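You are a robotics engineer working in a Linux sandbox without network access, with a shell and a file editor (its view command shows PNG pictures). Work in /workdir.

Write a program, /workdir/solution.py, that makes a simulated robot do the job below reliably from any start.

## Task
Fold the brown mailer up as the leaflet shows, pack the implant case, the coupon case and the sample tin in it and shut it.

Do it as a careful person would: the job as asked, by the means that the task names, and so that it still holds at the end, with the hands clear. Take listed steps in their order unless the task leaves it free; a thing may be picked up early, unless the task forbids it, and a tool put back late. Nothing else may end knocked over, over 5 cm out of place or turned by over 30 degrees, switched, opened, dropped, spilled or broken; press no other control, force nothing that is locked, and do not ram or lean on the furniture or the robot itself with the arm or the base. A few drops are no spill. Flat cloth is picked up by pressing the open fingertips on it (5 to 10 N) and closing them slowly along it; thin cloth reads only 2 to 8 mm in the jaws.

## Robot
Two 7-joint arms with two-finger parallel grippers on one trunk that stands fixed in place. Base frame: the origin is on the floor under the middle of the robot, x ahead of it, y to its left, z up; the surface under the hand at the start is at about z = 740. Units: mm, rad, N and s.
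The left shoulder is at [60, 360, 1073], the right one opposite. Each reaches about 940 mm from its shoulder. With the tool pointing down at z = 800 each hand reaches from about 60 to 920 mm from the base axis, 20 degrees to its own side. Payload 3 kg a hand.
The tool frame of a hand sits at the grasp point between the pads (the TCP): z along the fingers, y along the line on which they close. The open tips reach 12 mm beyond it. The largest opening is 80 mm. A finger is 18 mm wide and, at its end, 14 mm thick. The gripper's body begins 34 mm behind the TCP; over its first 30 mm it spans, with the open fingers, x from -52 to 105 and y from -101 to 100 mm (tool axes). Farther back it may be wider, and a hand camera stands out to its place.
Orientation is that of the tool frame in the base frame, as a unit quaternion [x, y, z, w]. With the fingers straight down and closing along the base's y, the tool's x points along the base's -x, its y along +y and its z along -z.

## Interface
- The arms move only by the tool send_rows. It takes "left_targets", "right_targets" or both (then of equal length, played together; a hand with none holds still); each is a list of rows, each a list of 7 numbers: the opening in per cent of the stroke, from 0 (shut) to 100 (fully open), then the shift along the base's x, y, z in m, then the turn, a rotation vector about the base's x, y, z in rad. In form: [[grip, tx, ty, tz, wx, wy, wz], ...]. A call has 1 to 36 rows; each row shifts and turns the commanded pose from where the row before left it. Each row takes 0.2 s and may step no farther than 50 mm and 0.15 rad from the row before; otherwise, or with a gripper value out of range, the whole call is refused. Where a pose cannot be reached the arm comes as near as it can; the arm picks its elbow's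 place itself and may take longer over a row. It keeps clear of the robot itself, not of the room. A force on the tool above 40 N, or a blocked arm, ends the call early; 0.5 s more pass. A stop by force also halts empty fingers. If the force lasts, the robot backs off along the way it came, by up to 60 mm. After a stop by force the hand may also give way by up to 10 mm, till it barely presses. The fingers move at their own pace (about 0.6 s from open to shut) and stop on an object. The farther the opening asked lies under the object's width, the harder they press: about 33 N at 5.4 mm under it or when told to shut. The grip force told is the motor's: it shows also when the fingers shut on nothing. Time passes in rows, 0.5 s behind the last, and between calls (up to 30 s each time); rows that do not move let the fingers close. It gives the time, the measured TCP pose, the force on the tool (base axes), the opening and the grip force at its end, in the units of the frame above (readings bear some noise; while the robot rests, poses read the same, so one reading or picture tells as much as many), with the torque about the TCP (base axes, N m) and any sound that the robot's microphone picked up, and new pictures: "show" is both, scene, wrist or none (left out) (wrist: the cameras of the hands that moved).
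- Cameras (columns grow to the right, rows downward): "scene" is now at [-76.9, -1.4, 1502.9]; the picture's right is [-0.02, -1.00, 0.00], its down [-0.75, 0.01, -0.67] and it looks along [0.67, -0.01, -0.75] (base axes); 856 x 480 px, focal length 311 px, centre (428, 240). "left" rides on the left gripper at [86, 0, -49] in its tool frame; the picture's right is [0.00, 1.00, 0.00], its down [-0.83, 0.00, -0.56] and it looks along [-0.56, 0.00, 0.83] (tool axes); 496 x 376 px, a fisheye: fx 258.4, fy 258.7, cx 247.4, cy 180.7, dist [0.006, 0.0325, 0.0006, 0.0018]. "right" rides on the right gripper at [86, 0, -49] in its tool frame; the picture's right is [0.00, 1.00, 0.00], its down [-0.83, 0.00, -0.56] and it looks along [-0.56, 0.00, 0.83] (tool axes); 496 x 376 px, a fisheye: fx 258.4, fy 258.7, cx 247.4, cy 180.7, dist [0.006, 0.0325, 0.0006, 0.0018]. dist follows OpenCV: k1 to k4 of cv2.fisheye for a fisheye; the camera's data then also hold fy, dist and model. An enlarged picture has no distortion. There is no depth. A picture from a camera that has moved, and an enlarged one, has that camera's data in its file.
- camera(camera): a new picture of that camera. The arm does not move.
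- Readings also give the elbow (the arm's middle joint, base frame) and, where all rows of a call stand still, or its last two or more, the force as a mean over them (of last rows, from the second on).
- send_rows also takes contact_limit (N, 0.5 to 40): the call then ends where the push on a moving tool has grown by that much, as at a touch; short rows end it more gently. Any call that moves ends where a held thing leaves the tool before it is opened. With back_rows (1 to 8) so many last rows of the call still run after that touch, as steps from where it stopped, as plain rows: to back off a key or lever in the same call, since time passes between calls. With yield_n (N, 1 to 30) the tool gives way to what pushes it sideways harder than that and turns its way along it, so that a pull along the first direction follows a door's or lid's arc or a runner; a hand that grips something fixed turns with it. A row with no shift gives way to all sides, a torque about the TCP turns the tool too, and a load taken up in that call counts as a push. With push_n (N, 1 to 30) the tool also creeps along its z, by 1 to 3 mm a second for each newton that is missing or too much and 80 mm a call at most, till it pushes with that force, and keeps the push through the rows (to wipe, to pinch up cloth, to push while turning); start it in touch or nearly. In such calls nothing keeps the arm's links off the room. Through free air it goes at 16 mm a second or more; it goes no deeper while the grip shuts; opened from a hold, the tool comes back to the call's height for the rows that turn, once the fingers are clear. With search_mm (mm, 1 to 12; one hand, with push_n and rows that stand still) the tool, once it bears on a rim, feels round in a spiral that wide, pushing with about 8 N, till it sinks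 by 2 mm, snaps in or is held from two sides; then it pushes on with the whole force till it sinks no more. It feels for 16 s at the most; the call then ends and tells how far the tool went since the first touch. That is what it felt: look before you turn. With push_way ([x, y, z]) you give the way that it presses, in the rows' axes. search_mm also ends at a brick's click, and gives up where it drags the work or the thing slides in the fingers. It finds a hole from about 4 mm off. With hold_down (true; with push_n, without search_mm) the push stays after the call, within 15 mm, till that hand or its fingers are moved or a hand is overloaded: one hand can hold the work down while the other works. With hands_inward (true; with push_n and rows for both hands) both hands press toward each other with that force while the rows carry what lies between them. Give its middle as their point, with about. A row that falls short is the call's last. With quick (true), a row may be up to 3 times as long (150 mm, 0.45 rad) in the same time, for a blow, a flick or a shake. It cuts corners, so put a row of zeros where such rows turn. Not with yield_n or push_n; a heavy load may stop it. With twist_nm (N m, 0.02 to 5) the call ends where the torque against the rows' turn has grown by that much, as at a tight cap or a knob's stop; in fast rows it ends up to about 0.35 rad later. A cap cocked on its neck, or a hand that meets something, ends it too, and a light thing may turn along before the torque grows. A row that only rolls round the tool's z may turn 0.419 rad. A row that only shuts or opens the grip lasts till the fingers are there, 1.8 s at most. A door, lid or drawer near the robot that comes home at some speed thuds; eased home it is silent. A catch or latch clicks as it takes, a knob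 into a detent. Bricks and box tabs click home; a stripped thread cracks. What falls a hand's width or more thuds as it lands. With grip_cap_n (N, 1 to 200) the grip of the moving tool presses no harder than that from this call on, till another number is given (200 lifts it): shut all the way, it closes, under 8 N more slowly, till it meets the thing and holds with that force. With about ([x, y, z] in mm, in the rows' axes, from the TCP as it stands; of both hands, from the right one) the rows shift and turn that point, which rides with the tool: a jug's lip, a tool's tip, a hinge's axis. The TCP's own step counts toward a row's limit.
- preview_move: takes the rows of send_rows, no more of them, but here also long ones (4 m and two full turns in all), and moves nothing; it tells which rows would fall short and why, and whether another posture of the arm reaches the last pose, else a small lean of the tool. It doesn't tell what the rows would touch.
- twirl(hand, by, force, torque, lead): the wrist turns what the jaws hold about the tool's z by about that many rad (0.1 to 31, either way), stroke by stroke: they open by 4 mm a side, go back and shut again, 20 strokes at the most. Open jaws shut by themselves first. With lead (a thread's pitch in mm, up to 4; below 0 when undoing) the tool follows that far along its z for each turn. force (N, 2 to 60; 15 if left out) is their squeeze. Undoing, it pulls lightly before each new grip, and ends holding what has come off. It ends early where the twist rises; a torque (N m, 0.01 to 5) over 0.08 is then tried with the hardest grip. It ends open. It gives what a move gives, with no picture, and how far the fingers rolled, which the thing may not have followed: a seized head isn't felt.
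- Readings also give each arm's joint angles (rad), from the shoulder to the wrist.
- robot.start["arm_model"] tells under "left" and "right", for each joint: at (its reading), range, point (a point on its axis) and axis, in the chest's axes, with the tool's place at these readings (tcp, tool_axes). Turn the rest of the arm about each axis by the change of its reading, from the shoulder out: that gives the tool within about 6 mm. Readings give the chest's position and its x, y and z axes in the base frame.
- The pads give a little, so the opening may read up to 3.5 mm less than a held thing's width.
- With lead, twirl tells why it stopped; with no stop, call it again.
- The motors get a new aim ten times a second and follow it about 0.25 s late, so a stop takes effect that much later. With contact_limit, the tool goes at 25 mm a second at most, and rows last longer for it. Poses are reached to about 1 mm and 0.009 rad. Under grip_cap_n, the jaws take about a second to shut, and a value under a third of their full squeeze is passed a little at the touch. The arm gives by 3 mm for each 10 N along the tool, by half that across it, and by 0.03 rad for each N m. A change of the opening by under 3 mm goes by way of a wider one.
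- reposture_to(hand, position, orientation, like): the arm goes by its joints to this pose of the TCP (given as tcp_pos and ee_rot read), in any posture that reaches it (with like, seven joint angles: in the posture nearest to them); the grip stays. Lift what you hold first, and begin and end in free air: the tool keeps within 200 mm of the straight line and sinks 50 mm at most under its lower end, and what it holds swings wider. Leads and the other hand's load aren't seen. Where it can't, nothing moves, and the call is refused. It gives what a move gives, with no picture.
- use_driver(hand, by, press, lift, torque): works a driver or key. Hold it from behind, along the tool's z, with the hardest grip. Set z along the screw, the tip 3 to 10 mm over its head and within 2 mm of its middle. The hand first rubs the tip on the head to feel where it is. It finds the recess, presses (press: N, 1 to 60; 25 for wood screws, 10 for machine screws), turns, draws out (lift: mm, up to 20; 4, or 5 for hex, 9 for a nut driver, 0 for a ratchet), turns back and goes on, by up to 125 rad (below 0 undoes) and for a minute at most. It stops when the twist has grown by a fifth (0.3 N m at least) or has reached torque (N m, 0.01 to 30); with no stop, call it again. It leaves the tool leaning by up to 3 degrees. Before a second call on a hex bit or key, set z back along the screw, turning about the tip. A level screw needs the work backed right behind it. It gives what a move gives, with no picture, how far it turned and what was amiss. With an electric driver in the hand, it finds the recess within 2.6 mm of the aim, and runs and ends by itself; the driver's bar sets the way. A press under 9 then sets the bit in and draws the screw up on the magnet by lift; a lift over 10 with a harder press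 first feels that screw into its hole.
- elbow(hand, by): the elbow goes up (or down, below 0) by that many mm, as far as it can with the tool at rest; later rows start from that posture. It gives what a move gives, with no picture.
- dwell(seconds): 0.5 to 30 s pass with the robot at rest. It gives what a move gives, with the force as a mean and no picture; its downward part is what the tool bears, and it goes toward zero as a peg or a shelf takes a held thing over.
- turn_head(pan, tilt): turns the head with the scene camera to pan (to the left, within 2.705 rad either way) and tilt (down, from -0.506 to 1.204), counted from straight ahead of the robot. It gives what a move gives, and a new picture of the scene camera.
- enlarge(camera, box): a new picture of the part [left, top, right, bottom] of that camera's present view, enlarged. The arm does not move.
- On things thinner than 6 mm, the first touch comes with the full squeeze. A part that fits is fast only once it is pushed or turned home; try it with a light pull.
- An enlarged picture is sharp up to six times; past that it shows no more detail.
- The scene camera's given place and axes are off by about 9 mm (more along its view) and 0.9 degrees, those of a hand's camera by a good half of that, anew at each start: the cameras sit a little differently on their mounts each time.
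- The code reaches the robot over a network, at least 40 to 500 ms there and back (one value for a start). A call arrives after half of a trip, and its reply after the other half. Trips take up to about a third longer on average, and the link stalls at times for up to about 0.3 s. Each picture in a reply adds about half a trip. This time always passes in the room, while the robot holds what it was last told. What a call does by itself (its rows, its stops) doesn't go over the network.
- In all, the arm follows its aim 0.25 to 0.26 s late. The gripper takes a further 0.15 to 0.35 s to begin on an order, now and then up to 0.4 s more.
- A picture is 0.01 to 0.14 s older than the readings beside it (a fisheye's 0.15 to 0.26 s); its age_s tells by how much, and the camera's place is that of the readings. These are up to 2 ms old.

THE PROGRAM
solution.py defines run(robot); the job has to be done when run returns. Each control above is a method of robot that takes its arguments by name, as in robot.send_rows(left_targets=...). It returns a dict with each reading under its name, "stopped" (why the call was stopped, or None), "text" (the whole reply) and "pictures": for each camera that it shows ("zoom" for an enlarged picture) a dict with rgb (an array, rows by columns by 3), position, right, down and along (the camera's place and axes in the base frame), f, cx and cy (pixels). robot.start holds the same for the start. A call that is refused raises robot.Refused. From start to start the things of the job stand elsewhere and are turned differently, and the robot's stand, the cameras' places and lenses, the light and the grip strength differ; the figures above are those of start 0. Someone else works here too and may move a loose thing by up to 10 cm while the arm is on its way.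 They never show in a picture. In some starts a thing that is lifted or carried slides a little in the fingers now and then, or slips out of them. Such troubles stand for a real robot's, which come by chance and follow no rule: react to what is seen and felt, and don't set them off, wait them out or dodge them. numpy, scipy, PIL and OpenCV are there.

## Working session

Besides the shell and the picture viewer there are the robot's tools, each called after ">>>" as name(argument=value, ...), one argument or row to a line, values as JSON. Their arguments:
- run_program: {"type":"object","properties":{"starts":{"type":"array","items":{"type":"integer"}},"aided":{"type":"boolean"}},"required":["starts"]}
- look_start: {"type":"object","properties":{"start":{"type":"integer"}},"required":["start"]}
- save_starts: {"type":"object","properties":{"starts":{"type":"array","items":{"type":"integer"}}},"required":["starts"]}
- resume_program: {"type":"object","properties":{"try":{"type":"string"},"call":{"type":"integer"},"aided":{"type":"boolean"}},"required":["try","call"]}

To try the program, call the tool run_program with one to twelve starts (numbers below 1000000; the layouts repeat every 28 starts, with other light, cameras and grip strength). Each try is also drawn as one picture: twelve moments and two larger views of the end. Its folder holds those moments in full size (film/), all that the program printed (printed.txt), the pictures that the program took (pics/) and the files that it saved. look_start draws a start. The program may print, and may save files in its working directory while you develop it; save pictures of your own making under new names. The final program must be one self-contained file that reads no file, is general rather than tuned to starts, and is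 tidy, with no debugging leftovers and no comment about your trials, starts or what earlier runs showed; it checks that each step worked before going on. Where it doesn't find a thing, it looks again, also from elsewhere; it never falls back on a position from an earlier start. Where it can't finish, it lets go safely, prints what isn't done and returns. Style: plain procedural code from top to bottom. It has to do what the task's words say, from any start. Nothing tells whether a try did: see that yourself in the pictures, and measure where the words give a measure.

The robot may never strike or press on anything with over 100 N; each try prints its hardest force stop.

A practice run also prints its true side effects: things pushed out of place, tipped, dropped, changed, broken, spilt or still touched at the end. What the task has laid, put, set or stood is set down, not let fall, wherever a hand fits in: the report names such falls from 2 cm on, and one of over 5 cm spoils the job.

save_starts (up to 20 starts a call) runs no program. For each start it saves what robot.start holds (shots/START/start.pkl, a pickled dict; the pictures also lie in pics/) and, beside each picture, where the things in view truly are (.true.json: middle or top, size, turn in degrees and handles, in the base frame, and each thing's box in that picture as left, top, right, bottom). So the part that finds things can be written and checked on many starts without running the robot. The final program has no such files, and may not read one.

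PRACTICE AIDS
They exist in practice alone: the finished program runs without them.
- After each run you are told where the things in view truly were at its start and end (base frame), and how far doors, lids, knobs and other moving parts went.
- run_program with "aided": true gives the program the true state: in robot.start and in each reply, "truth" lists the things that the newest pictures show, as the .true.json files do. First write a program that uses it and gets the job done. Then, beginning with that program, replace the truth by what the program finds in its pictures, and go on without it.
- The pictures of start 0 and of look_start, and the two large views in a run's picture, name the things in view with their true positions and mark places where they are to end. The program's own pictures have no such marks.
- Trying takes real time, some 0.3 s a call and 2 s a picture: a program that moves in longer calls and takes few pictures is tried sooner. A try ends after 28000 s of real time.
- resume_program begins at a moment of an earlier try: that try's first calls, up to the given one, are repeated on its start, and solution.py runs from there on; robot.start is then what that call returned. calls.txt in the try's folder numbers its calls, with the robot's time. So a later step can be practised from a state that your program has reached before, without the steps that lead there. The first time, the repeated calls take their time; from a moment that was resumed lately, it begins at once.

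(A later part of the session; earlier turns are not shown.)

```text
truly, at the start (base frame, mm): brown mailer middle [456.0, 42.0, 741.0], turned -64.0 degrees; implant case middle [470.0, 527.0, 749.0], turned -106.0 degrees; brown mailer inside top [460.0, 44.0, 743.0], turned -64.0 degrees; coupon case middle [683.0, -86.0, 748.0], turned -38.0 degrees; sample tin middle [449.0, -285.0, 749.0], turned -56.0 degrees; brown mailer right inner wall middle [546.0, -140.0, 741.0], turned to -0.0 degrees (shut 90.0, open 0.0); brown mailer right wall top middle [530.0, -107.0, 741.0], turned to -0.0 degrees (shut 90.0, open 0.0); brown mailer right outer wall middle [513.0, -73.0, 741.0], turned to -0.0 degrees (shut 90.0, open 0.0); brown mailer right front ear middle [430.0, -96.0, 741.0], turned to -0.0 degrees (shut 90.0, open 0.0); brown mailer left inner wall middle [367.0, 224.0, 741.0], turned to -0.0 degrees (shut 90.0, open 0.0); brown mailer left wall top middle [383.0, 191.0, 741.0], turned to -0.0 degrees (shut 90.0, open 0.0); brown mailer left back ear middle [482.0, 180.0, 741.0], turned to 0.0 degrees (shut 90.0, open 0.0); brown mailer right back ear middle [582.0, -22.0, 741.0], turned to 0.0 degrees (shut 90.0, open 0.0); brown mailer left outer wall middle [400.0, 157.0, 741.0], turned to -0.0 degrees (shut 90.0, open 0.0); brown mailer left lid wing middle [561.0, 213.0, 741.0], turned to 0.0 degrees (shut 90.0, open 0.0); brown mailer left front ear middle [331.0, 106.0, 741.0], turned to -0.0 degrees (shut 90.0, open 0.0)
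truly, at the end (base frame, mm): brown mailer middle [537.0, 93.0, 741.0], turned -135.0 degrees; implant case middle [566.0, 115.0, 752.0], turned 136.0 degrees; brown mailer inside top [539.0, 90.0, 743.0], turned -135.0 degrees; coupon case middle [531.0, 70.0, 751.0], turned 130.0 degrees; sample tin middle [580.0, 105.0, 770.0], turned -103.0 degrees; brown mailer left front ear middle [578.0, 179.0, 776.0], turned to 89.4 degrees (shut 90.0, open 0.0); brown mailer left wall top middle [600.0, 157.0, 810.0], turned to 93.9 degrees (shut 90.0, open 0.0); brown mailer front wall middle [498.0, 132.0, 776.0], turned to 85.3 degrees (shut 90.0, open 0.0); brown mailer tuck flap middle [568.0, 62.0, 939.0], turned to 20.1 degrees (shut 90.0, open 0.0); brown mailer left outer wall middle [603.0, 160.0, 776.0], turned to 89.6 degrees (shut 90.0, open 0.0); brown mailer left inner wall middle [598.0, 154.0, 776.0], turned to 85.4 degrees (shut 90.0, open 0.0); brown mailer left lid wing middle [649.0, 132.0, 859.0], turned to 9.8 degrees (shut 90.0, open 0.0); brown mailer left back ear middle [623.0, 135.0, 777.0], turned to 89.4 degrees (shut 90.0, open 0.0); brown mailer lid middle [577.0, 53.0, 860.0], turned to 6.5 degrees (shut 90.0, open 0.0); brown mailer right front ear middle [451.0, 52.0, 776.0], turned to 89.4 degrees (shut 90.0, open 0.0); brown mailer right wall top middle [473.0, 29.0, 810.0], turned to 94.5 degrees (shut 90.0, open 0.0)
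truly, parts that move: brown mailer right inner wall turns from 90 (shut) to 0 (open) degrees: -0 at the start, -1.6 to 110 on the way, 84.9 at the end; brown mailer right wall top turns from 90 (shut) to 0 (open) degrees: -0 at the start, -0 to 96.3 on the way, 94.5 at the end; brown mailer right outer wall turns from 90 (shut) to 0 (open) degrees: -0 at the start, -4.2 to 90.3 on the way, 89.6 at the end; brown mailer right front ear turns from 90 (shut) to 0 (open) degrees: -0 at the start, -18.5 to 172 on the way, 89.4 at the end; brown mailer left inner wall turns from 90 (shut) to 0 (open) degrees: -0 at the start, -0 to 111.4 on the way, 85.4 at the end; brown mailer left wall top turns from 90 (shut) to 0 (open) degrees: -0 at the start, -0.5 to 98.2 on the way, 93.9 at the end; brown mailer left back ear turns from 90 (shut) to 0 (open) degrees: 0 at the start, -2.6 to 142.9 on the way, 89.4 at the end; brown mailer right back ear turns from 90 (shut) to 0 (open) degrees: 0 at the start, -3.4 to 143.6 on the way, 89.4 at the end
Trying to pack the implant case: a move was stopped: stopped in row 8 (left hand): the held thing left the tool; the commanded pose is now the measured one.
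Trying to pack the coupon case: a move was stopped: stopped in row 11 (right hand): the held thing left the tool; the commanded pose is now the measured one.
Trying to shut the lid: a move was stopped: stopped in row 15 (left hand): the force on the tool passed its limit at 55 N (the readings are from after the stop); the commanded pose is now the measured one.
Not done: I could not shut the lid (the mailer does not look as it should), nor do the steps after it.

start 12: the program ran to its end; ended at 1007 s after 457 calls; force stops 0; side effects: none; picture: runs/101_start12/film.png
truly, at the start (base frame, mm): brown mailer middle [435.0, 159.0, 741.0], turned -117.0 degrees; implant case middle [548.0, 456.0, 749.0], turned -128.0 degrees; brown mailer inside top [438.0, 157.0, 743.0], turned -117.0 degrees; coupon case middle [471.0, -252.0, 748.0], turned 87.0 degrees; sample tin middle [374.0, -111.0, 749.0], turned 126.0 degrees; brown mailer right lid wing middle [538.0, -14.0, 741.0], turned to 0.0 degrees (shut 90.0, open 0.0); brown mailer right back ear middle [459.0, 20.0, 741.0], turned to 0.0 degrees (shut 90.0, open 0.0); brown mailer right wall top middle [360.0, 11.0, 741.0], turned to -0.0 degrees (shut 90.0, open 0.0); brown mailer right inner wall middle [343.0, -22.0, 741.0], turned to -0.0 degrees (shut 90.0, open 0.0); brown mailer right outer wall middle [377.0, 44.0, 741.0], turned to -0.0 degrees (shut 90.0, open 0.0); brown mailer left front ear middle [410.0, 297.0, 741.0], turned to -0.0 degrees (shut 90.0, open 0.0); brown mailer left wall top middle [510.0, 307.0, 741.0], turned to -0.0 degrees (shut 90.0, open 0.0); brown mailer left outer wall middle [492.0, 273.0, 741.0], turned to -0.0 degrees (shut 90.0, open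 0.0); brown mailer lid middle [587.0, 82.0, 741.0], turned to -0.0 degrees (shut 90.0, open 0.0); brown mailer left inner wall middle [526.0, 340.0, 741.0], turned to -0.0 degrees (shut 90.0, open 0.0); brown mailer back wall middle [512.0, 120.0, 741.0], turned to -0.0 degrees (shut 90.0, open 0.0)
truly, at the end (base frame, mm): brown mailer middle [515.0, 8.0, 741.0], turned -89.0 degrees; implant case middle [519.0, 32.0, 752.0], turned -180.0 degrees; brown mailer inside top [519.0, 8.0, 743.0], turned -89.0 degrees; coupon case middle [514.0, -23.0, 751.0], turned 0.0 degrees; sample tin middle [519.0, 26.0, 770.0], turned 97.0 degrees; brown mailer left wall top middle [514.0, 98.0, 811.0], turned to 87.7 degrees (shut 90.0, open 0.0); brown mailer left lid wing middle [509.0, 91.0, 818.0], turned to 88.5 degrees (shut 90.0, open 0.0); brown mailer left front ear middle [481.0, 98.0, 777.0], turned to 89.4 degrees (shut 90.0, open 0.0); brown mailer right wall top middle [516.0, -82.0, 811.0], turned to 88.6 degrees (shut 90.0, open 0.0); brown mailer left outer wall middle [514.0, 102.0, 776.0], turned to 89.6 degrees (shut 90.0, open 0.0); brown mailer right lid wing middle [511.0, -68.0, 819.0], turned to 103.2 degrees (shut 90.0, open 0.0); brown mailer left inner wall middle [514.0, 94.0, 777.0], turned to 91.7 degrees (shut 90.0, open 0.0); brown mailer right front ear middle [483.0, -82.0, 777.0], turned to 89.4 degrees (shut 90.0, open 0.0); brown mailer right outer wall middle [516.0, -86.0, 776.0], turned to 89.6 degrees (shut 90.0, open 0.0); brown mailer right inner wall middle [516.0, -78.0, 777.0], turned to 90.8 degrees (shut 90.0, open 0.0); brown mailer tuck flap middle [453.0, 7.0, 870.0], turned to 31.7 degrees (shut 90.0, open 0.0)
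truly, parts that move: brown mailer right lid wing turns from 90 (shut) to 0 (open) degrees: 0 at the start, 0 to 172 on the way, 103.2 at the end; brown mailer right back ear turns from 90 (shut) to 0 (open) degrees: 0 at the start, -3 to 142.3 on the way, 89.4 at the end; brown mailer right wall top turns from 90 (shut) to 0 (open) degrees: -0 at the start, -0 to 89.5 on the way, 88.6 at the end; brown mailer right inner wall turns from 90 (shut) to 0 (open) degrees: -0 at the start, -2.1 to 111.3 on the way, 90.8 at the end; brown mailer right outer wall turns from 90 (shut) to 0 (open) degrees: -0 at the start, -4.4 to 90.4 on the way, 89.6 at the end; brown mailer left front ear turns from 90 (shut) to 0 (open) degrees: -0 at the start, -7.9 to 172 on the way, 89.4 at the end; brown mailer left wall top turns from 90 (shut) to 0 (open) degrees: -0 at the start, -0.5 to 88.4 on the way, 87.7 at the end; brown mailer left outer wall turns from 90 (shut) to 0 (open) degrees: -0 at the start, -1.5 to 90.4 on the way, 89.6 at the end
The mailer is folded, packed and shut.
```

```bash
cd /workdir; for s in 1 2 3 4 5 7 8 10 11 12; do echo "-- $s"; grep SPY runs/101_start$s/log.txt | head -9 | sed -e 's/   SPY //' -e 's/(z[0-9]*)//g' | cut -c1-170; done
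```

```text
-- 1
variant 2 0 (104, 112) /workdir/runs/101_start1
stroke_wing ('right',) -> None box[-19.5 -19.4] yaw-14 wL=14.7 wR=5.9 Lid=2.7 T=0.7
stroke_wing ('left',) -> None box[  9.7 -30. ] yaw7 wR=69.3 wL=11.3 Lid=3.2 T=0.7 B=84.8
leave_wing ('left', 78) -> None box[ 13.6 -28. ] yaw7 wR=87.9 Lid=40.8 T=0.7 wL=7.1 B=86.0
bend_tuck () -> None box[14.3 -3. ] yaw1 T=1.2 Lid=64.9 wR=88.6 wL=4.1 B=86.1
leave_wing ('right', 58) -> None box[66.4 -8.3] yaw-5 wL=3.5 wR=88.6 T=1.5 Lid=64.8
before press box[ 61.5 -20.4] yaw2 wL=-20.6 Lid=88.9 T=1.6 F=87.7 B=86.5 wR=89.0
pressed, seen 170.3 share (np.float64(0.7608695652173914), 230) box[-0.5  0.3] yaw-0 wR=88.5 T=1.5 Lid=61.1 wL=-10.8 F=87.6
later box[-0.5  0.3] yaw-0 wR=88.5 T=1.5 Lid=61.1 wL=-10.8 F=87.6
-- 2
variant 1 12 (104, 112) /workdir/runs/101_start2
stroke_wing ('right',) -> None box[-2.9 -5.8] yaw-4 wR=107.2 wL=4.0 Lid=3.2 T=0.7 B=86.6
stroke_wing ('left',) -> None box[ 27.5 -22.2] yaw15 wR=172.0 wL=3.5 Lid=-2.2 T=0.7 B=86.5
leave_wing ('left', 78) -> None box[ 22.5 -22.3] yaw16 wR=172.0 Lid=26.8 T=0.7 B=86.5 wL=1.5 F=87.9
bend_tuck () -> None box[22.8  8.7] yaw9 wR=172.0 T=72.1 Lid=52.2 B=86.8 wL=1.5
leave_wing ('right', 58) -> None box[12.6 18.5] yaw11 T=41.3 Lid=59.0 wR=92.9 wL=1.4 F=88.0
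before press box[12.5 23.5] yaw9 T=27.3 F=88.0 Lid=89.2 wL=-21.8 B=87.1 wR=92.9
pressed, seen 168.1 share (np.float64(0.6049382716049383), 243) box[-3.5 -0.2] yaw-0 wL=-10.5 wR=92.9
later box[-3.5 -0.2] yaw-0 wL=-10.5 wR=92.9
-- 3
variant 2 0 (104, 112) /workdir/runs/101_start3
stroke_wing ('right',) -> None box[-2.8 -3.3] yaw-2 wR=102.2 wL=2.5 Lid=1.8 T=0.7
stroke_wing ('left',) -> None box[-2.   0.8] yaw-1 wR=172.0 wL=106.7 Lid=1.8 T=0.7
leave_wing ('left', 78) -> None box[-3.1  2.7] yaw-2 wR=172.0 Lid=29.7 T=0.7 wL=86.0 B=87.9
-- 4
variant 0 12 (104, 112) /workdir/runs/101_start4
stroke_wing ('right',) -> None box[-4.  -3.7] yaw-3 wR=99.3 wL=3.1 Lid=1.6 T=0.7
stroke_wing ('left',) -> None box[ 29.5 -20.7] yaw16 wR=172.0 wL=2.5 Lid=-4.5 T=0.7 B=88.4
leave_wing ('left', 78) -> None box[ 22.6 -19.4] yaw16 wR=172.0 Lid=27.0 T=0.7 B=87.2 wL=1.5 F=88.9
bend_tuck () -> None box[22.4  9.6] yaw10 wR=172.0 T=70.2 Lid=51.6 wL=1.4 B=88.1
leave_wing ('right', 58) -> None box[15.7 21.8] yaw10 T=43.6 Lid=57.4 wR=94.5 wL=0.6 F=88.9
before press box[15.9 26.8] yaw9 T=35.2 F=88.9 Lid=87.9 wL=-21.7 B=88.1 wR=94.5
variant 0 12 (104, 112) /workdir/runs/101_start4
variant 0 12 (104, 112) /workdir/runs/101_start4
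-- 5
variant 0 12 (104, 112) /workdir/runs/101_start5
stroke_wing ('right',) -> None box[-2.4 -3.4] yaw-2 wR=106.2 wL=2.7 Lid=2.4 T=0.7 B=87.3
stroke_wing ('left',) -> None box[ 26.5 -21.1] yaw15 wR=172.0 wL=4.3 Lid=-2.5 T=0.7 B=87.2
leave_wing ('left', 78) -> None box[ 21.4 -20.3] yaw17 wR=172.0 Lid=27.2 T=0.7 B=87.2 wL=1.4 F=86.5
bend_tuck () -> None box[22.1  8.8] yaw10 wR=172.0 T=70.7 Lid=52.4 B=87.3 wL=1.4
leave_wing ('right', 58) -> None box[106.5  24.5] yaw3 wR=87.1 wL=1.3 Lid=32.5 T=35.8
before press box[106.6  23.5] yaw3 wL=-1.8 F=87.0 Lid=3.9 B=87.6 T=35.6
pressed, seen 0.0 share (np.float64(0.5), 232) box[-0.8 -1. ] yaw-0 wR=86.8 T=35.6 Lid=3.6 F=87.0 B=87.6 wL=-1.5
later box[-0.8 -1. ] yaw-0 wR=86.8 T=35.6 Lid=3.6 F=87.0 B=87.6 wL=-1.5
-- 7
variant 3 12 (122, 112) /workdir/runs/101_start7
stroke_wing ('right',) -> None box[-3.4 -3.1] yaw-2 wR=104.0 wL=2.3 Lid=2.1 T=0.7
stroke_wing ('left',) -> None box[ 25.8 -20.8] yaw16 wR=172.0 wL=3.3 Lid=-2.9 T=0.7 B=87.2
leave_wing ('left', 78) -> None box[ 20.8 -21.9] yaw16 wR=172.0 Lid=26.2 T=0.7 B=87.2 wL=1.5 F=84.4
bend_tuck () -> None box[22.4 12.2] yaw9 wR=172.0 T=98.5 Lid=52.9 wL=1.5 B=86.9
leave_wing ('right', 58) -> None box[22.2 30.1] yaw-2 T=67.0 Lid=53.8 wR=103.3 wL=1.4 F=85.8
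before press box[22.3 23.1] yaw-0 T=30.2 F=85.7 Lid=88.3 wL=-20.7 B=87.2 wR=103.2
pressed, seen 170.8 share (np.float64(0.6764705882352942), 238) box[-0.3  0.2] yaw-0 wL=-11.1 wR=103.2
later box[-0.3  0.2] yaw-0 wL=-11.1 wR=103.2
-- 8
variant 0 12 (104, 112) /workdir/runs/101_start8
stroke_wing ('right',) -> None box[-19.7 -19.6] yaw-13 wL=13.9 wR=10.4 Lid=2.5 T=0.7
stroke_wing ('left',) -> None box[  7.5 -36.1] yaw4 wL=13.7 wR=66.4 Lid=4.8 T=0.7 B=83.4
leave_wing ('left', 78) -> None box[ 14.8 -53. ] yaw-0 wR=87.2 Lid=25.9 B=84.3 T=0.7 wL=19.5
variant 0 12 (104, 112) /workdir/runs/101_start8
variant 0 12 (104, 112) /workdir/runs/101_start8
-- 10
variant 1 12 (104, 112) /workdir/runs/101_start10
stroke_wing ('right',) -> None box[-3.6 -4.5] yaw-3 wR=104.1 wL=3.3 Lid=2.4 T=0.7
stroke_wing ('left',) -> None box[ 24.9 -21.5] yaw15 wR=172.0 wL=3.7 Lid=-3.1 T=0.7 B=87.5
leave_wing ('left', 78) -> None box[ 20.9 -21.3] yaw16 wR=172.0 Lid=26.1 T=0.7 B=87.5 wL=1.4 F=86.6
bend_tuck () -> None box[21.8  8.6] yaw11 wR=172.0 T=67.4 Lid=53.4 B=87.5 wL=1.4 F=87.1
leave_wing ('right', 58) -> None box[14.2 18.9] yaw11 T=40.0 Lid=59.0 wR=99.5 wL=1.4 F=87.1
before press box[12.3 24. ] yaw11 T=29.6 F=87.0 Lid=88.3 wL=-21.5 B=87.7 wR=99.5
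pressed, seen 171.4 share (np.float64(0.6024590163934426), 244) box[-1.5  0.8] yaw0 wL=-10.4 wR=99.5 T=27.0
later box[-1.5  0.8] yaw0 wL=-10.4 wR=99.5 T=27.0
-- 11
variant 3 12 (122, 112) /workdir/runs/101_start11
stroke_wing ('right',) -> None box[-18.3 -19.4] yaw-13 wL=14.2 wR=5.1 Lid=1.6 T=0.7
stroke_wing ('left',) -> None box[ 13.7 -60. ] yaw-3 wL=5.7 Lid=3.4 wR=82.4 T=0.7 B=84.7
leave_wing ('left', 78) -> None box[ 10.6 -60.8] yaw-4 Lid=24.1 wR=82.5 B=84.7 T=0.7 wL=10.0
-- 12
variant 2 0 (104, 112) /workdir/runs/101_start12
stroke_wing ('right',) -> None box[-3.6 -5.7] yaw-4 wR=104.5 wL=3.0 Lid=3.0 T=0.7 B=86.2
stroke_wing ('left',) -> None box[-0.5 -1.8] yaw-1 wR=172.0 wL=104.4 Lid=3.6 T=0.7
leave_wing ('left', 78) -> None box[-1.5  0.3] yaw-2 wR=172.0 Lid=31.6 T=0.7 B=85.7 wL=86.2
bend_tuck () -> None box[-1.5  1.3] yaw-3 T=99.8 wR=172.0 Lid=33.4 wL=86.6 B=85.6
leave_wing ('right', 58) -> None box[-1.5  2.3] yaw-2 T=98.9 Lid=34.2 wR=103.4 wL=86.7 F=83.3 B=85.6
before press box[-2.3 15.3] yaw0 T=37.4 Lid=84.0 F=83.5 wR=103.2 wL=89.0 B=91.1
pressed, seen 172.4 share (np.float64(0.6118143459915611), 237) box[-0.5 -1.2] yaw0 wL=88.5 wR=103.2
later box[-0.5 -1.2] yaw0 wL=88.5 wR=103.2
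```

```bash
cd /workdir; W=150 ./lg 101_start7 21 | grep -v SPY | head -40
```

```text
== step 21 shut the lid call 380 real 826
 share 0.82/355 at 499 12 -91 err u0.5 v-0.1 yaw-0.4 eFL=89/81 eBL=89/83 oL=90/90 tL=93/94 iL=87/85 eFR=89/90 oR=90/90 tR=93/94 iR=86/85
#383 pinch_lid:1227 |l [-73.9 119.8 114.4] F[-0.2 -0.4 0. ] w79.9 |r [411.8 -64.4 247.9] F[-0.8 0.4 0.6] w60.2
#384 pinch_lid:1228 |l [-73.5 119.4 115.4] F[0.3 -1.8 3.3] w2.7 |r [412.1 -64.5 247.9] F[1.2 0.1 -0.5] w60.2
#385 shut_lid:1586 |l [-74.6 55.1 149.8] F[0.6 -2.2 10. ] w2.7 |r [412.2 -64.7 247.9] F[-0.2 -0.3 -0.1] w60.2
#387 stroke_wing:1523 |l [-74.7 55.2 149.8] F[1.9 -0.6 9.8] w2.7 |r [121. 116.6 129.3] F[-0.3 -0.4 0. ] w56.4
#388 stroke_wing:1524 |l [-75.6 55.4 150. ] F[-1.4 -2. 9.6] w2.7 |r [78.2 57.4 130.8] F[2.6 1.6 -1.6] w56.1
#390 clamp_wing:1531 |l [-75.5 55.9 150. ] F[-0.1 -1. 10.2] w2.7 |r [58. 50.9 130.8] F[2.4 0.7 -0.7] w12.1
#391 release_lid:1233 |l [-75.7 55.8 149.9] F[0. -0.5 -0.4] w47.9 |r [57.2 51.4 130.8] F[1.2 -0.5 -0.8] w11.9
#392 release_lid:1234 |l [-151.2 55.6 210.8] F[0.7 1. 0.1] w47.9 |r [57.5 51.6 130.9] F[0.6 1. 0.1] w12
#395 stroke_wing:1523 |l [-118.6 116.7 130. ] F[-0.7 -0.4 0.1] w55.9 |r [57.3 51.3 130.5] F[0.1 -0.1 -0.8] w12
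#396 stroke_wing:1524 |l [-81.3 57.2 130.8] F[-7.2 -0.4 0.8] w55.7 |r [60.7 52.3 130.6] F[5. 1.1 -0.7] w12.9
#398 shut_lid:1593 |l [-78.1 28.4 125.2] F[-3.5 0.7 2.7] w55.7 |r [61. 23.7 121.8] F[5.9 0.8 3.3] w13.2
#399 leave_wing:1538 |l [-185.9 29.1 125. ] F[1.6 -0.1 0. ] w56.1 |r [58.4 22.5 122.3] F[0.8 -0.9 1.3] w13
#403 bend_tuck:1557 |l [-4.6 37.8 218.8] F[-1.8 -0. -0.5] w44 |r [58.5 22.6 122.4] F[0.9 -0.8 3.2] w12.9
#404 bend_tuck:1558 |l [-2.7 -1.8 141. ] F[-4.2 -12.1 27.1] w40.8 |r [62. 26. 117.6] F[3.1 9.2 -12.5] w16
#406 shut_lid:1596 |l [-4.3 1.8 132.4] F[-0.6 -1.7 4.3] w41 |r [58. 22.7 121.8] F[-0.6 0.8 -2.3] w55.8
#407 leave_wing:1538 |l [-4.2 2.6 131.7] F[-1. -1.2 1.3] w40.8 |r [167.5 26.7 124.1] F[-0.7 0.2 0. ] w55.7
#411 shut_lid:1599 |l [-5.7 -15.8 95.3] F[0.3 -0.1 1.5] w45.4 |r [412.1 -64.5 248.5] F[-0.2 -0.1 0. ] w55.7
#412 shut_lid:1601 |l [-4.9 -32.7 80.2] F[-2.1 0.2 8.1] w48.2 |r [412.1 -64.6 248.6] F[-0.7 -0.4 0.4] w55.7
#414 press_lid:1568 |l [-4.7 -33. 75.8] F[-2.2 -3.3 11. ] w47.8 |r [412.1 -64.8 248.7] F[0.2 0.5 0.6] w55.7
#415 press_lid:1569 dwell |l [-4.6 -32.9 75.3] F[-1.4 -2.5 10.5] w47.8 |r [412.1 -64.7 248.6] F[-0.4 0.2 0.2] w55.7
 share 0.92/219 at 522 -10 -91 err u-0.3 v0.2 yaw-0.1 eFL=89/82 wL=-11/90 oL=90/90 tL=95/94 iL=84/85 eFR=89/90 eBR=89/90 wR=103/93 oR=90/90 tR=93/94 i
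#422 press_lid:1572 |l [-228.9 1. 120.6] F[-0.2 -0. -0.5] w80.2 |r [391. -85.6 248. ] F[1.3 0.1 -0.1] w55.7
#426 press_lid:1768 dwell |l [-408.5 -98.1 247.8] F[-0.5 0.6 -0.2] w80.2 |r [390.9 -85.5 248. ] F[-0.8 0.3 -0.3] w55.7
```

```bash
cd /workdir; W=175 ./lg 101_start0 15 | head -40; echo; W=175 ./lg 101_start6 15 | head -34; echo; W=175 ./lg 101_start7 15 16
```

```text
== step 15 lock the right wall call 268 real 593
#270 press_top:1442 |l [-83.8 0.8 79.7] F[-0.3 0.2 0.3] w48.5 |r [401.1 -59.5 247.4] F[-0.8 0.5 0.1] w27.6
#271 press_top:1443 |l [-83.7 0.8 76.1] F[0.9 -0.8 4.4] w48.6 |r [401.1 -59.6 247.4] F[0.1 0.5 -0.5] w27.6
#272 press_top:1443 |l [-83.7 0.9 76. ] F[-1.1 -2.9 10.4] w48.6 |r [401.1 -59.7 247.4] F[-0.6 -0.1 -0.6] w27.6
#274 stand_side_wall:1370 |l [-83.7 1. 76. ] F[-0.5 -1.7 10.1] w48.6 |r [260.2 0.4 52.1] F[0.9 -0.3 -0.1] w45.8
#275 stand_side_wall:1371 |l [-83.8 1.2 76. ] F[-0.9 -1.8 10.1] w48.6 |r [127.6 0.1 128.2] F[0.2 1. -0.6] w45.5
#276 roll_side_wall:1383 |l [-83.7 1.3 76. ] F[-0.4 -1. 9.8] w48.6 |r [75.5 0.4 75.1] F[-0.1 0.8 1.9] w45.6
#277 roll_side_wall:1384 |l [-83.5 1.9 76.1] F[-0.7 -1.8 3.2] w48.4 |r [75.2 1.2 55.8] F[-0.1 0.4 -0.3] w38 > ['stopped in row 6 (left hand): the force on the tool passed its 
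 !! a move was stopped: stopped in row 6 (left hand): the force on the tool passed its limit at 40 N (the readings are from after the stop); the commanded pose is now the meas
#279 rise:382 |l [-83.8 1.2 76. ] F[0.3 -1.3 -0.9] w48.4 |r [76. 1.7 123.9] F[0.6 -1.1 1.1] w29.1 > ['stopped in row 4 (right hand): the held thing left the tool; the commande
#280 send_rows REFUSED row 1 steps farther than a row can; nothing moved

== step 15 lock the right wall call 289 real 630
#291 press_top:1442 |l [-85.1 0.4 79.6] F[0.7 -0.4 0.6] w48.3 |r [399.5 -77.1 247.9] F[-0. -0.2 0.2] w27.7
#292 press_top:1443 |l [-84.9 1. 76.3] F[-0.4 -1.7 5. ] w48.2 |r [399.6 -77.2 247.9] F[-0.7 -0.5 0. ] w27.7
#293 press_top:1443 |l [-84.8 1. 76.2] F[0.4 -2.8 10. ] w48.2 |r [399.6 -77.3 248. ] F[-0.4 -0.7 -0.6] w27.7
#295 stand_side_wall:1370 |l [-84.7 1.3 76.2] F[-0.7 -2.2 11.1] w48.2 |r [262.3 0.4 47.8] F[0.1 -0.2 0. ] w45.9
#296 stand_side_wall:1371 |l [-84.8 1.4 76.2] F[-0.8 -1.8 10.9] w48.3 |r [127. 0.2 128. ] F[0.7 0.2 -0.1] w45.7
#297 roll_side_wall:1383 |l [-84.9 1.5 76.2] F[-0.1 -1.4 9.4] w48.3 |r [75.2 0.3 74.2] F[0.9 -1.2 0.8] w45.4
#298 roll_side_wall:1384 |l [-84.9 1.5 76.2] F[-0.5 -1.9 9.4] w48.3 |r [81. -1. 31.7] F[-2.6 1.1 0.7] w30.2
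#299 roll_side_wall:1385 |l [-85.2 0.5 75.3] F[-0.1 -0.1 0.6] w48.3 |r [81.1 -1. 32.3] F[-0.3 0.2 1. ] w29.7
#300 latch_side_wall:1395 |l [-85.2 0.6 74.8] F[-0.1 0.5 0.9] w48.3 |r [90.9 -0.6 39.4] F[0.8 -0. 0.3] w16.5
#301 latch_side_wall:1401 |l [-84.7 0.8 75.5] F[-0.8 -0.2 2.9] w48.3 |r [80.3 -0.8 31.2] F[0.5 -0.2 0.3] w29.2
#302 latch_side_wall:1395 |l [-84.8 0.5 75.1] F[-0.5 0.4 -0.1] w48.3 |r [91.9 -0.4 41.8] F[-0.5 -0.4 0.9] w13.5
#303 latch_side_wall:1401 |l [-85.2 1.1 75.8] F[-0.6 -0.7 2. ] w48.4 |r [81.3 -1.6 34.1] F[-0.4 -0.5 -0.3] w29.2
#304 latch_side_wall:1395 |l [-84.8 0.9 75.8] F[-0.4 -0.3 3.5] w48.7 |r [90.8 -1.5 43.7] F[-1.5 -0.1 0.8] w11.9
#305 latch_side_wall:1401 |l [-85.1 1.1 75.7] F[-2.1 0.2 3.5] w48.7 |r [81.5 -1.3 36.1] F[0.3 0.5 -0.2] w28.9
#306 latch_side_wall:1404 |l [-84.6 1. 74.5] F[0.7 0.7 0.4] w48.7 |r [82.9 -2. 97.1] F[0.2 0.6 0. ] w29.1
 share 0.74/309 at 395 -37 -77 err u-1.7 v17.4 yaw0.2 tilt48 eFL=89/90 eBL=89/83 oL=90/90 tL=83/81 iL=97/99 eFR=89/52 eBR=81/86 oR=50/82 tR=54/92 iR=57/95
 !! the right wall is not locked
 share 0.84/322 at 398 -37 -77 err u-2.2 v15.1 yaw-0 tilt48 eFL=89/90 eBL=89/82 oL=90/89 tL=83/81 iL=97/99 eFR=89/53 eBR=81/87 oR=50/76 tR=54/88 iR=57/95
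#318 press_top:1442 |l [-84.2 2.1 125.8] F[-0.8 -0.4 5.1] w48.1 |r [362. -50.3 248. ] F[0. 0. -0.7] w29 > ['stopped in row 7 (left hand): the force on the tool passed its limi
 !! a move was stopped: stopped in row 7 (left hand): the force on the tool passed its limit at 47 N (the readings are from after the stop); the commanded pose is now the meas
 share 0.86/323 at 398 -37 -77 err u-1.5 v15.1 yaw-0.7 tilt47 eFL=90/90 oL=90/89 tL=83/81 iL=97/99 eFR=89/54 eBR=80/85 oR=50/73 tR=54/90 iR=57/99
#325 press_top:1442 |l [-83.3 3.2 125.8] F[-0.3 -0.9 4.8] w51.1 |r [361.1 -48.3 248.1] F[-0.4 -0.1 0.7] w29 > ['stopped in row 7 (left hand): the force on the tool passed its 
 !! a move was stopped: stopped in row 7 (left hand): the force on the tool passed its limit at 63 N (the readings are from after the stop); the commanded pose is now the meas
 share 0.88/309 at 398 -37 -77 err u-1.6 v15.8 yaw-0.6 tilt49 eFL=90/90 oL=90/89 tL=83/81 iL=96/99 eFR=89/56 eBR=80/84 oR=50/68 tR=54/91 iR=57/99
 !! a move was stopped: stopped in row 7 (left hand): the force on the tool passed its limit at 63 N (the readings are from after the stop); the commanded pose is now the meas

== step 15 lock the right wall call 273 real 667
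#275 press_top:1442 |l [-83.9 0.6 81. ] F[0.1 -0.6 0.1] w48.3 |r [403. -61. 248.1] F[0.9 -0.7 -0.2] w27.3
#276 press_top:1443 |l [-83.9 0.1 76.3] F[-1.1 -0.4 3.6] w48.3 |r [403. -61. 248.1] F[0.4 1. 0.5] w27.3
#277 press_top:1443 |l [-83.9 0.1 76.2] F[0.5 -2.8 9.6] w48.3 |r [403. -61.2 248.1] F[-1.2 -0.6 0.3] w27.3
#279 stand_side_wall:1370 |l [-83.9 0.3 76.2] F[-0.3 -1.6 10.7] w48.3 |r [259. 0.7 56. ] F[-0.1 -0.6 0. ] w45.5
#280 stand_side_wall:1371 |l [-84. 0.5 76.2] F[0.1 -1.2 10. ] w48.3 |r [127.5 0.4 127.9] F[0.6 -0.7 0.9] w45.3
#281 roll_side_wall:1383 |l [-84. 0.7 76.1] F[-0.5 -1.7 10.4] w48.3 |r [75.2 0.2 75.7] F[0.3 0.2 1.9] w45.3
#282 roll_side_wall:1384 |l [-83.9 0.7 76.2] F[-0.1 -1.1 10. ] w48.4 |r [80.9 0.2 32.2] F[1.2 0.6 3.1] w27.5
#283 roll_side_wall:1385 |l [-84. 0.1 76.3] F[0.2 0.5 0.3] w48.5 |r [81.4 -0.2 31.9] F[-1. -0.4 0.3] w29.8
#284 latch_side_wall:1395 |l [-84. 0.2 76.6] F[0.1 -1.2 2.1] w48.5 |r [90.9 0.3 39.9] F[-0.1 0.2 -0.9] w9.3
#285 latch_side_wall:1398 |l [-84. 0.1 76.4] F[0.7 0.5 1.2] w48.5 |r [90.6 -0.4 34.5] F[-0.2 -0.1 0.2] w9
#286 latch_side_wall:1398 |l [-83.9 0.1 76.3] F[-0.2 -0.7 -0.1] w48.5 |r [90.5 -0.1 32.6] F[0.8 -2. 3. ] w9
#287 latch_side_wall:1398 |l [-83.8 0.1 76.4] F[0. -0.3 0.5] w48.5 |r [90.3 0. 32.6] F[2.5 -0.8 13.2] w9.4
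#288 latch_side_wall:1398 |l [-83.9 -0. 76.5] F[0.3 -0.3 0.4] w48.5 |r [89.5 0.2 31.1] F[1.6 -4.8 20.4] w9.5 > ['heard: click']
#289 latch_side_wall:1401 |l [-83.7 0.1 76.1] F[0.2 -0.4 -0.4] w48.5 |r [80.9 -0.7 33. ] F[0.7 -0.1 -0.6] w29.5
#290 latch_side_wall:1404 |l [-83.7 0.1 76.1] F[-0.3 -0. 0. ] w48.5 |r [81.1 -0.3 98.1] F[-0.4 0.8 -0.6] w29.5
 share 0.83/357 at 498 11 -91 err u0.3 v-0.5 yaw-0.1 eFL=90/81 eBL=89/83 oL=90/90 tL=84/81 iL=95/99 eFR=89/90 oR=90/90 tR=82/81 iR=97/99
== step 16 seat the left wall call 297 real 705
```

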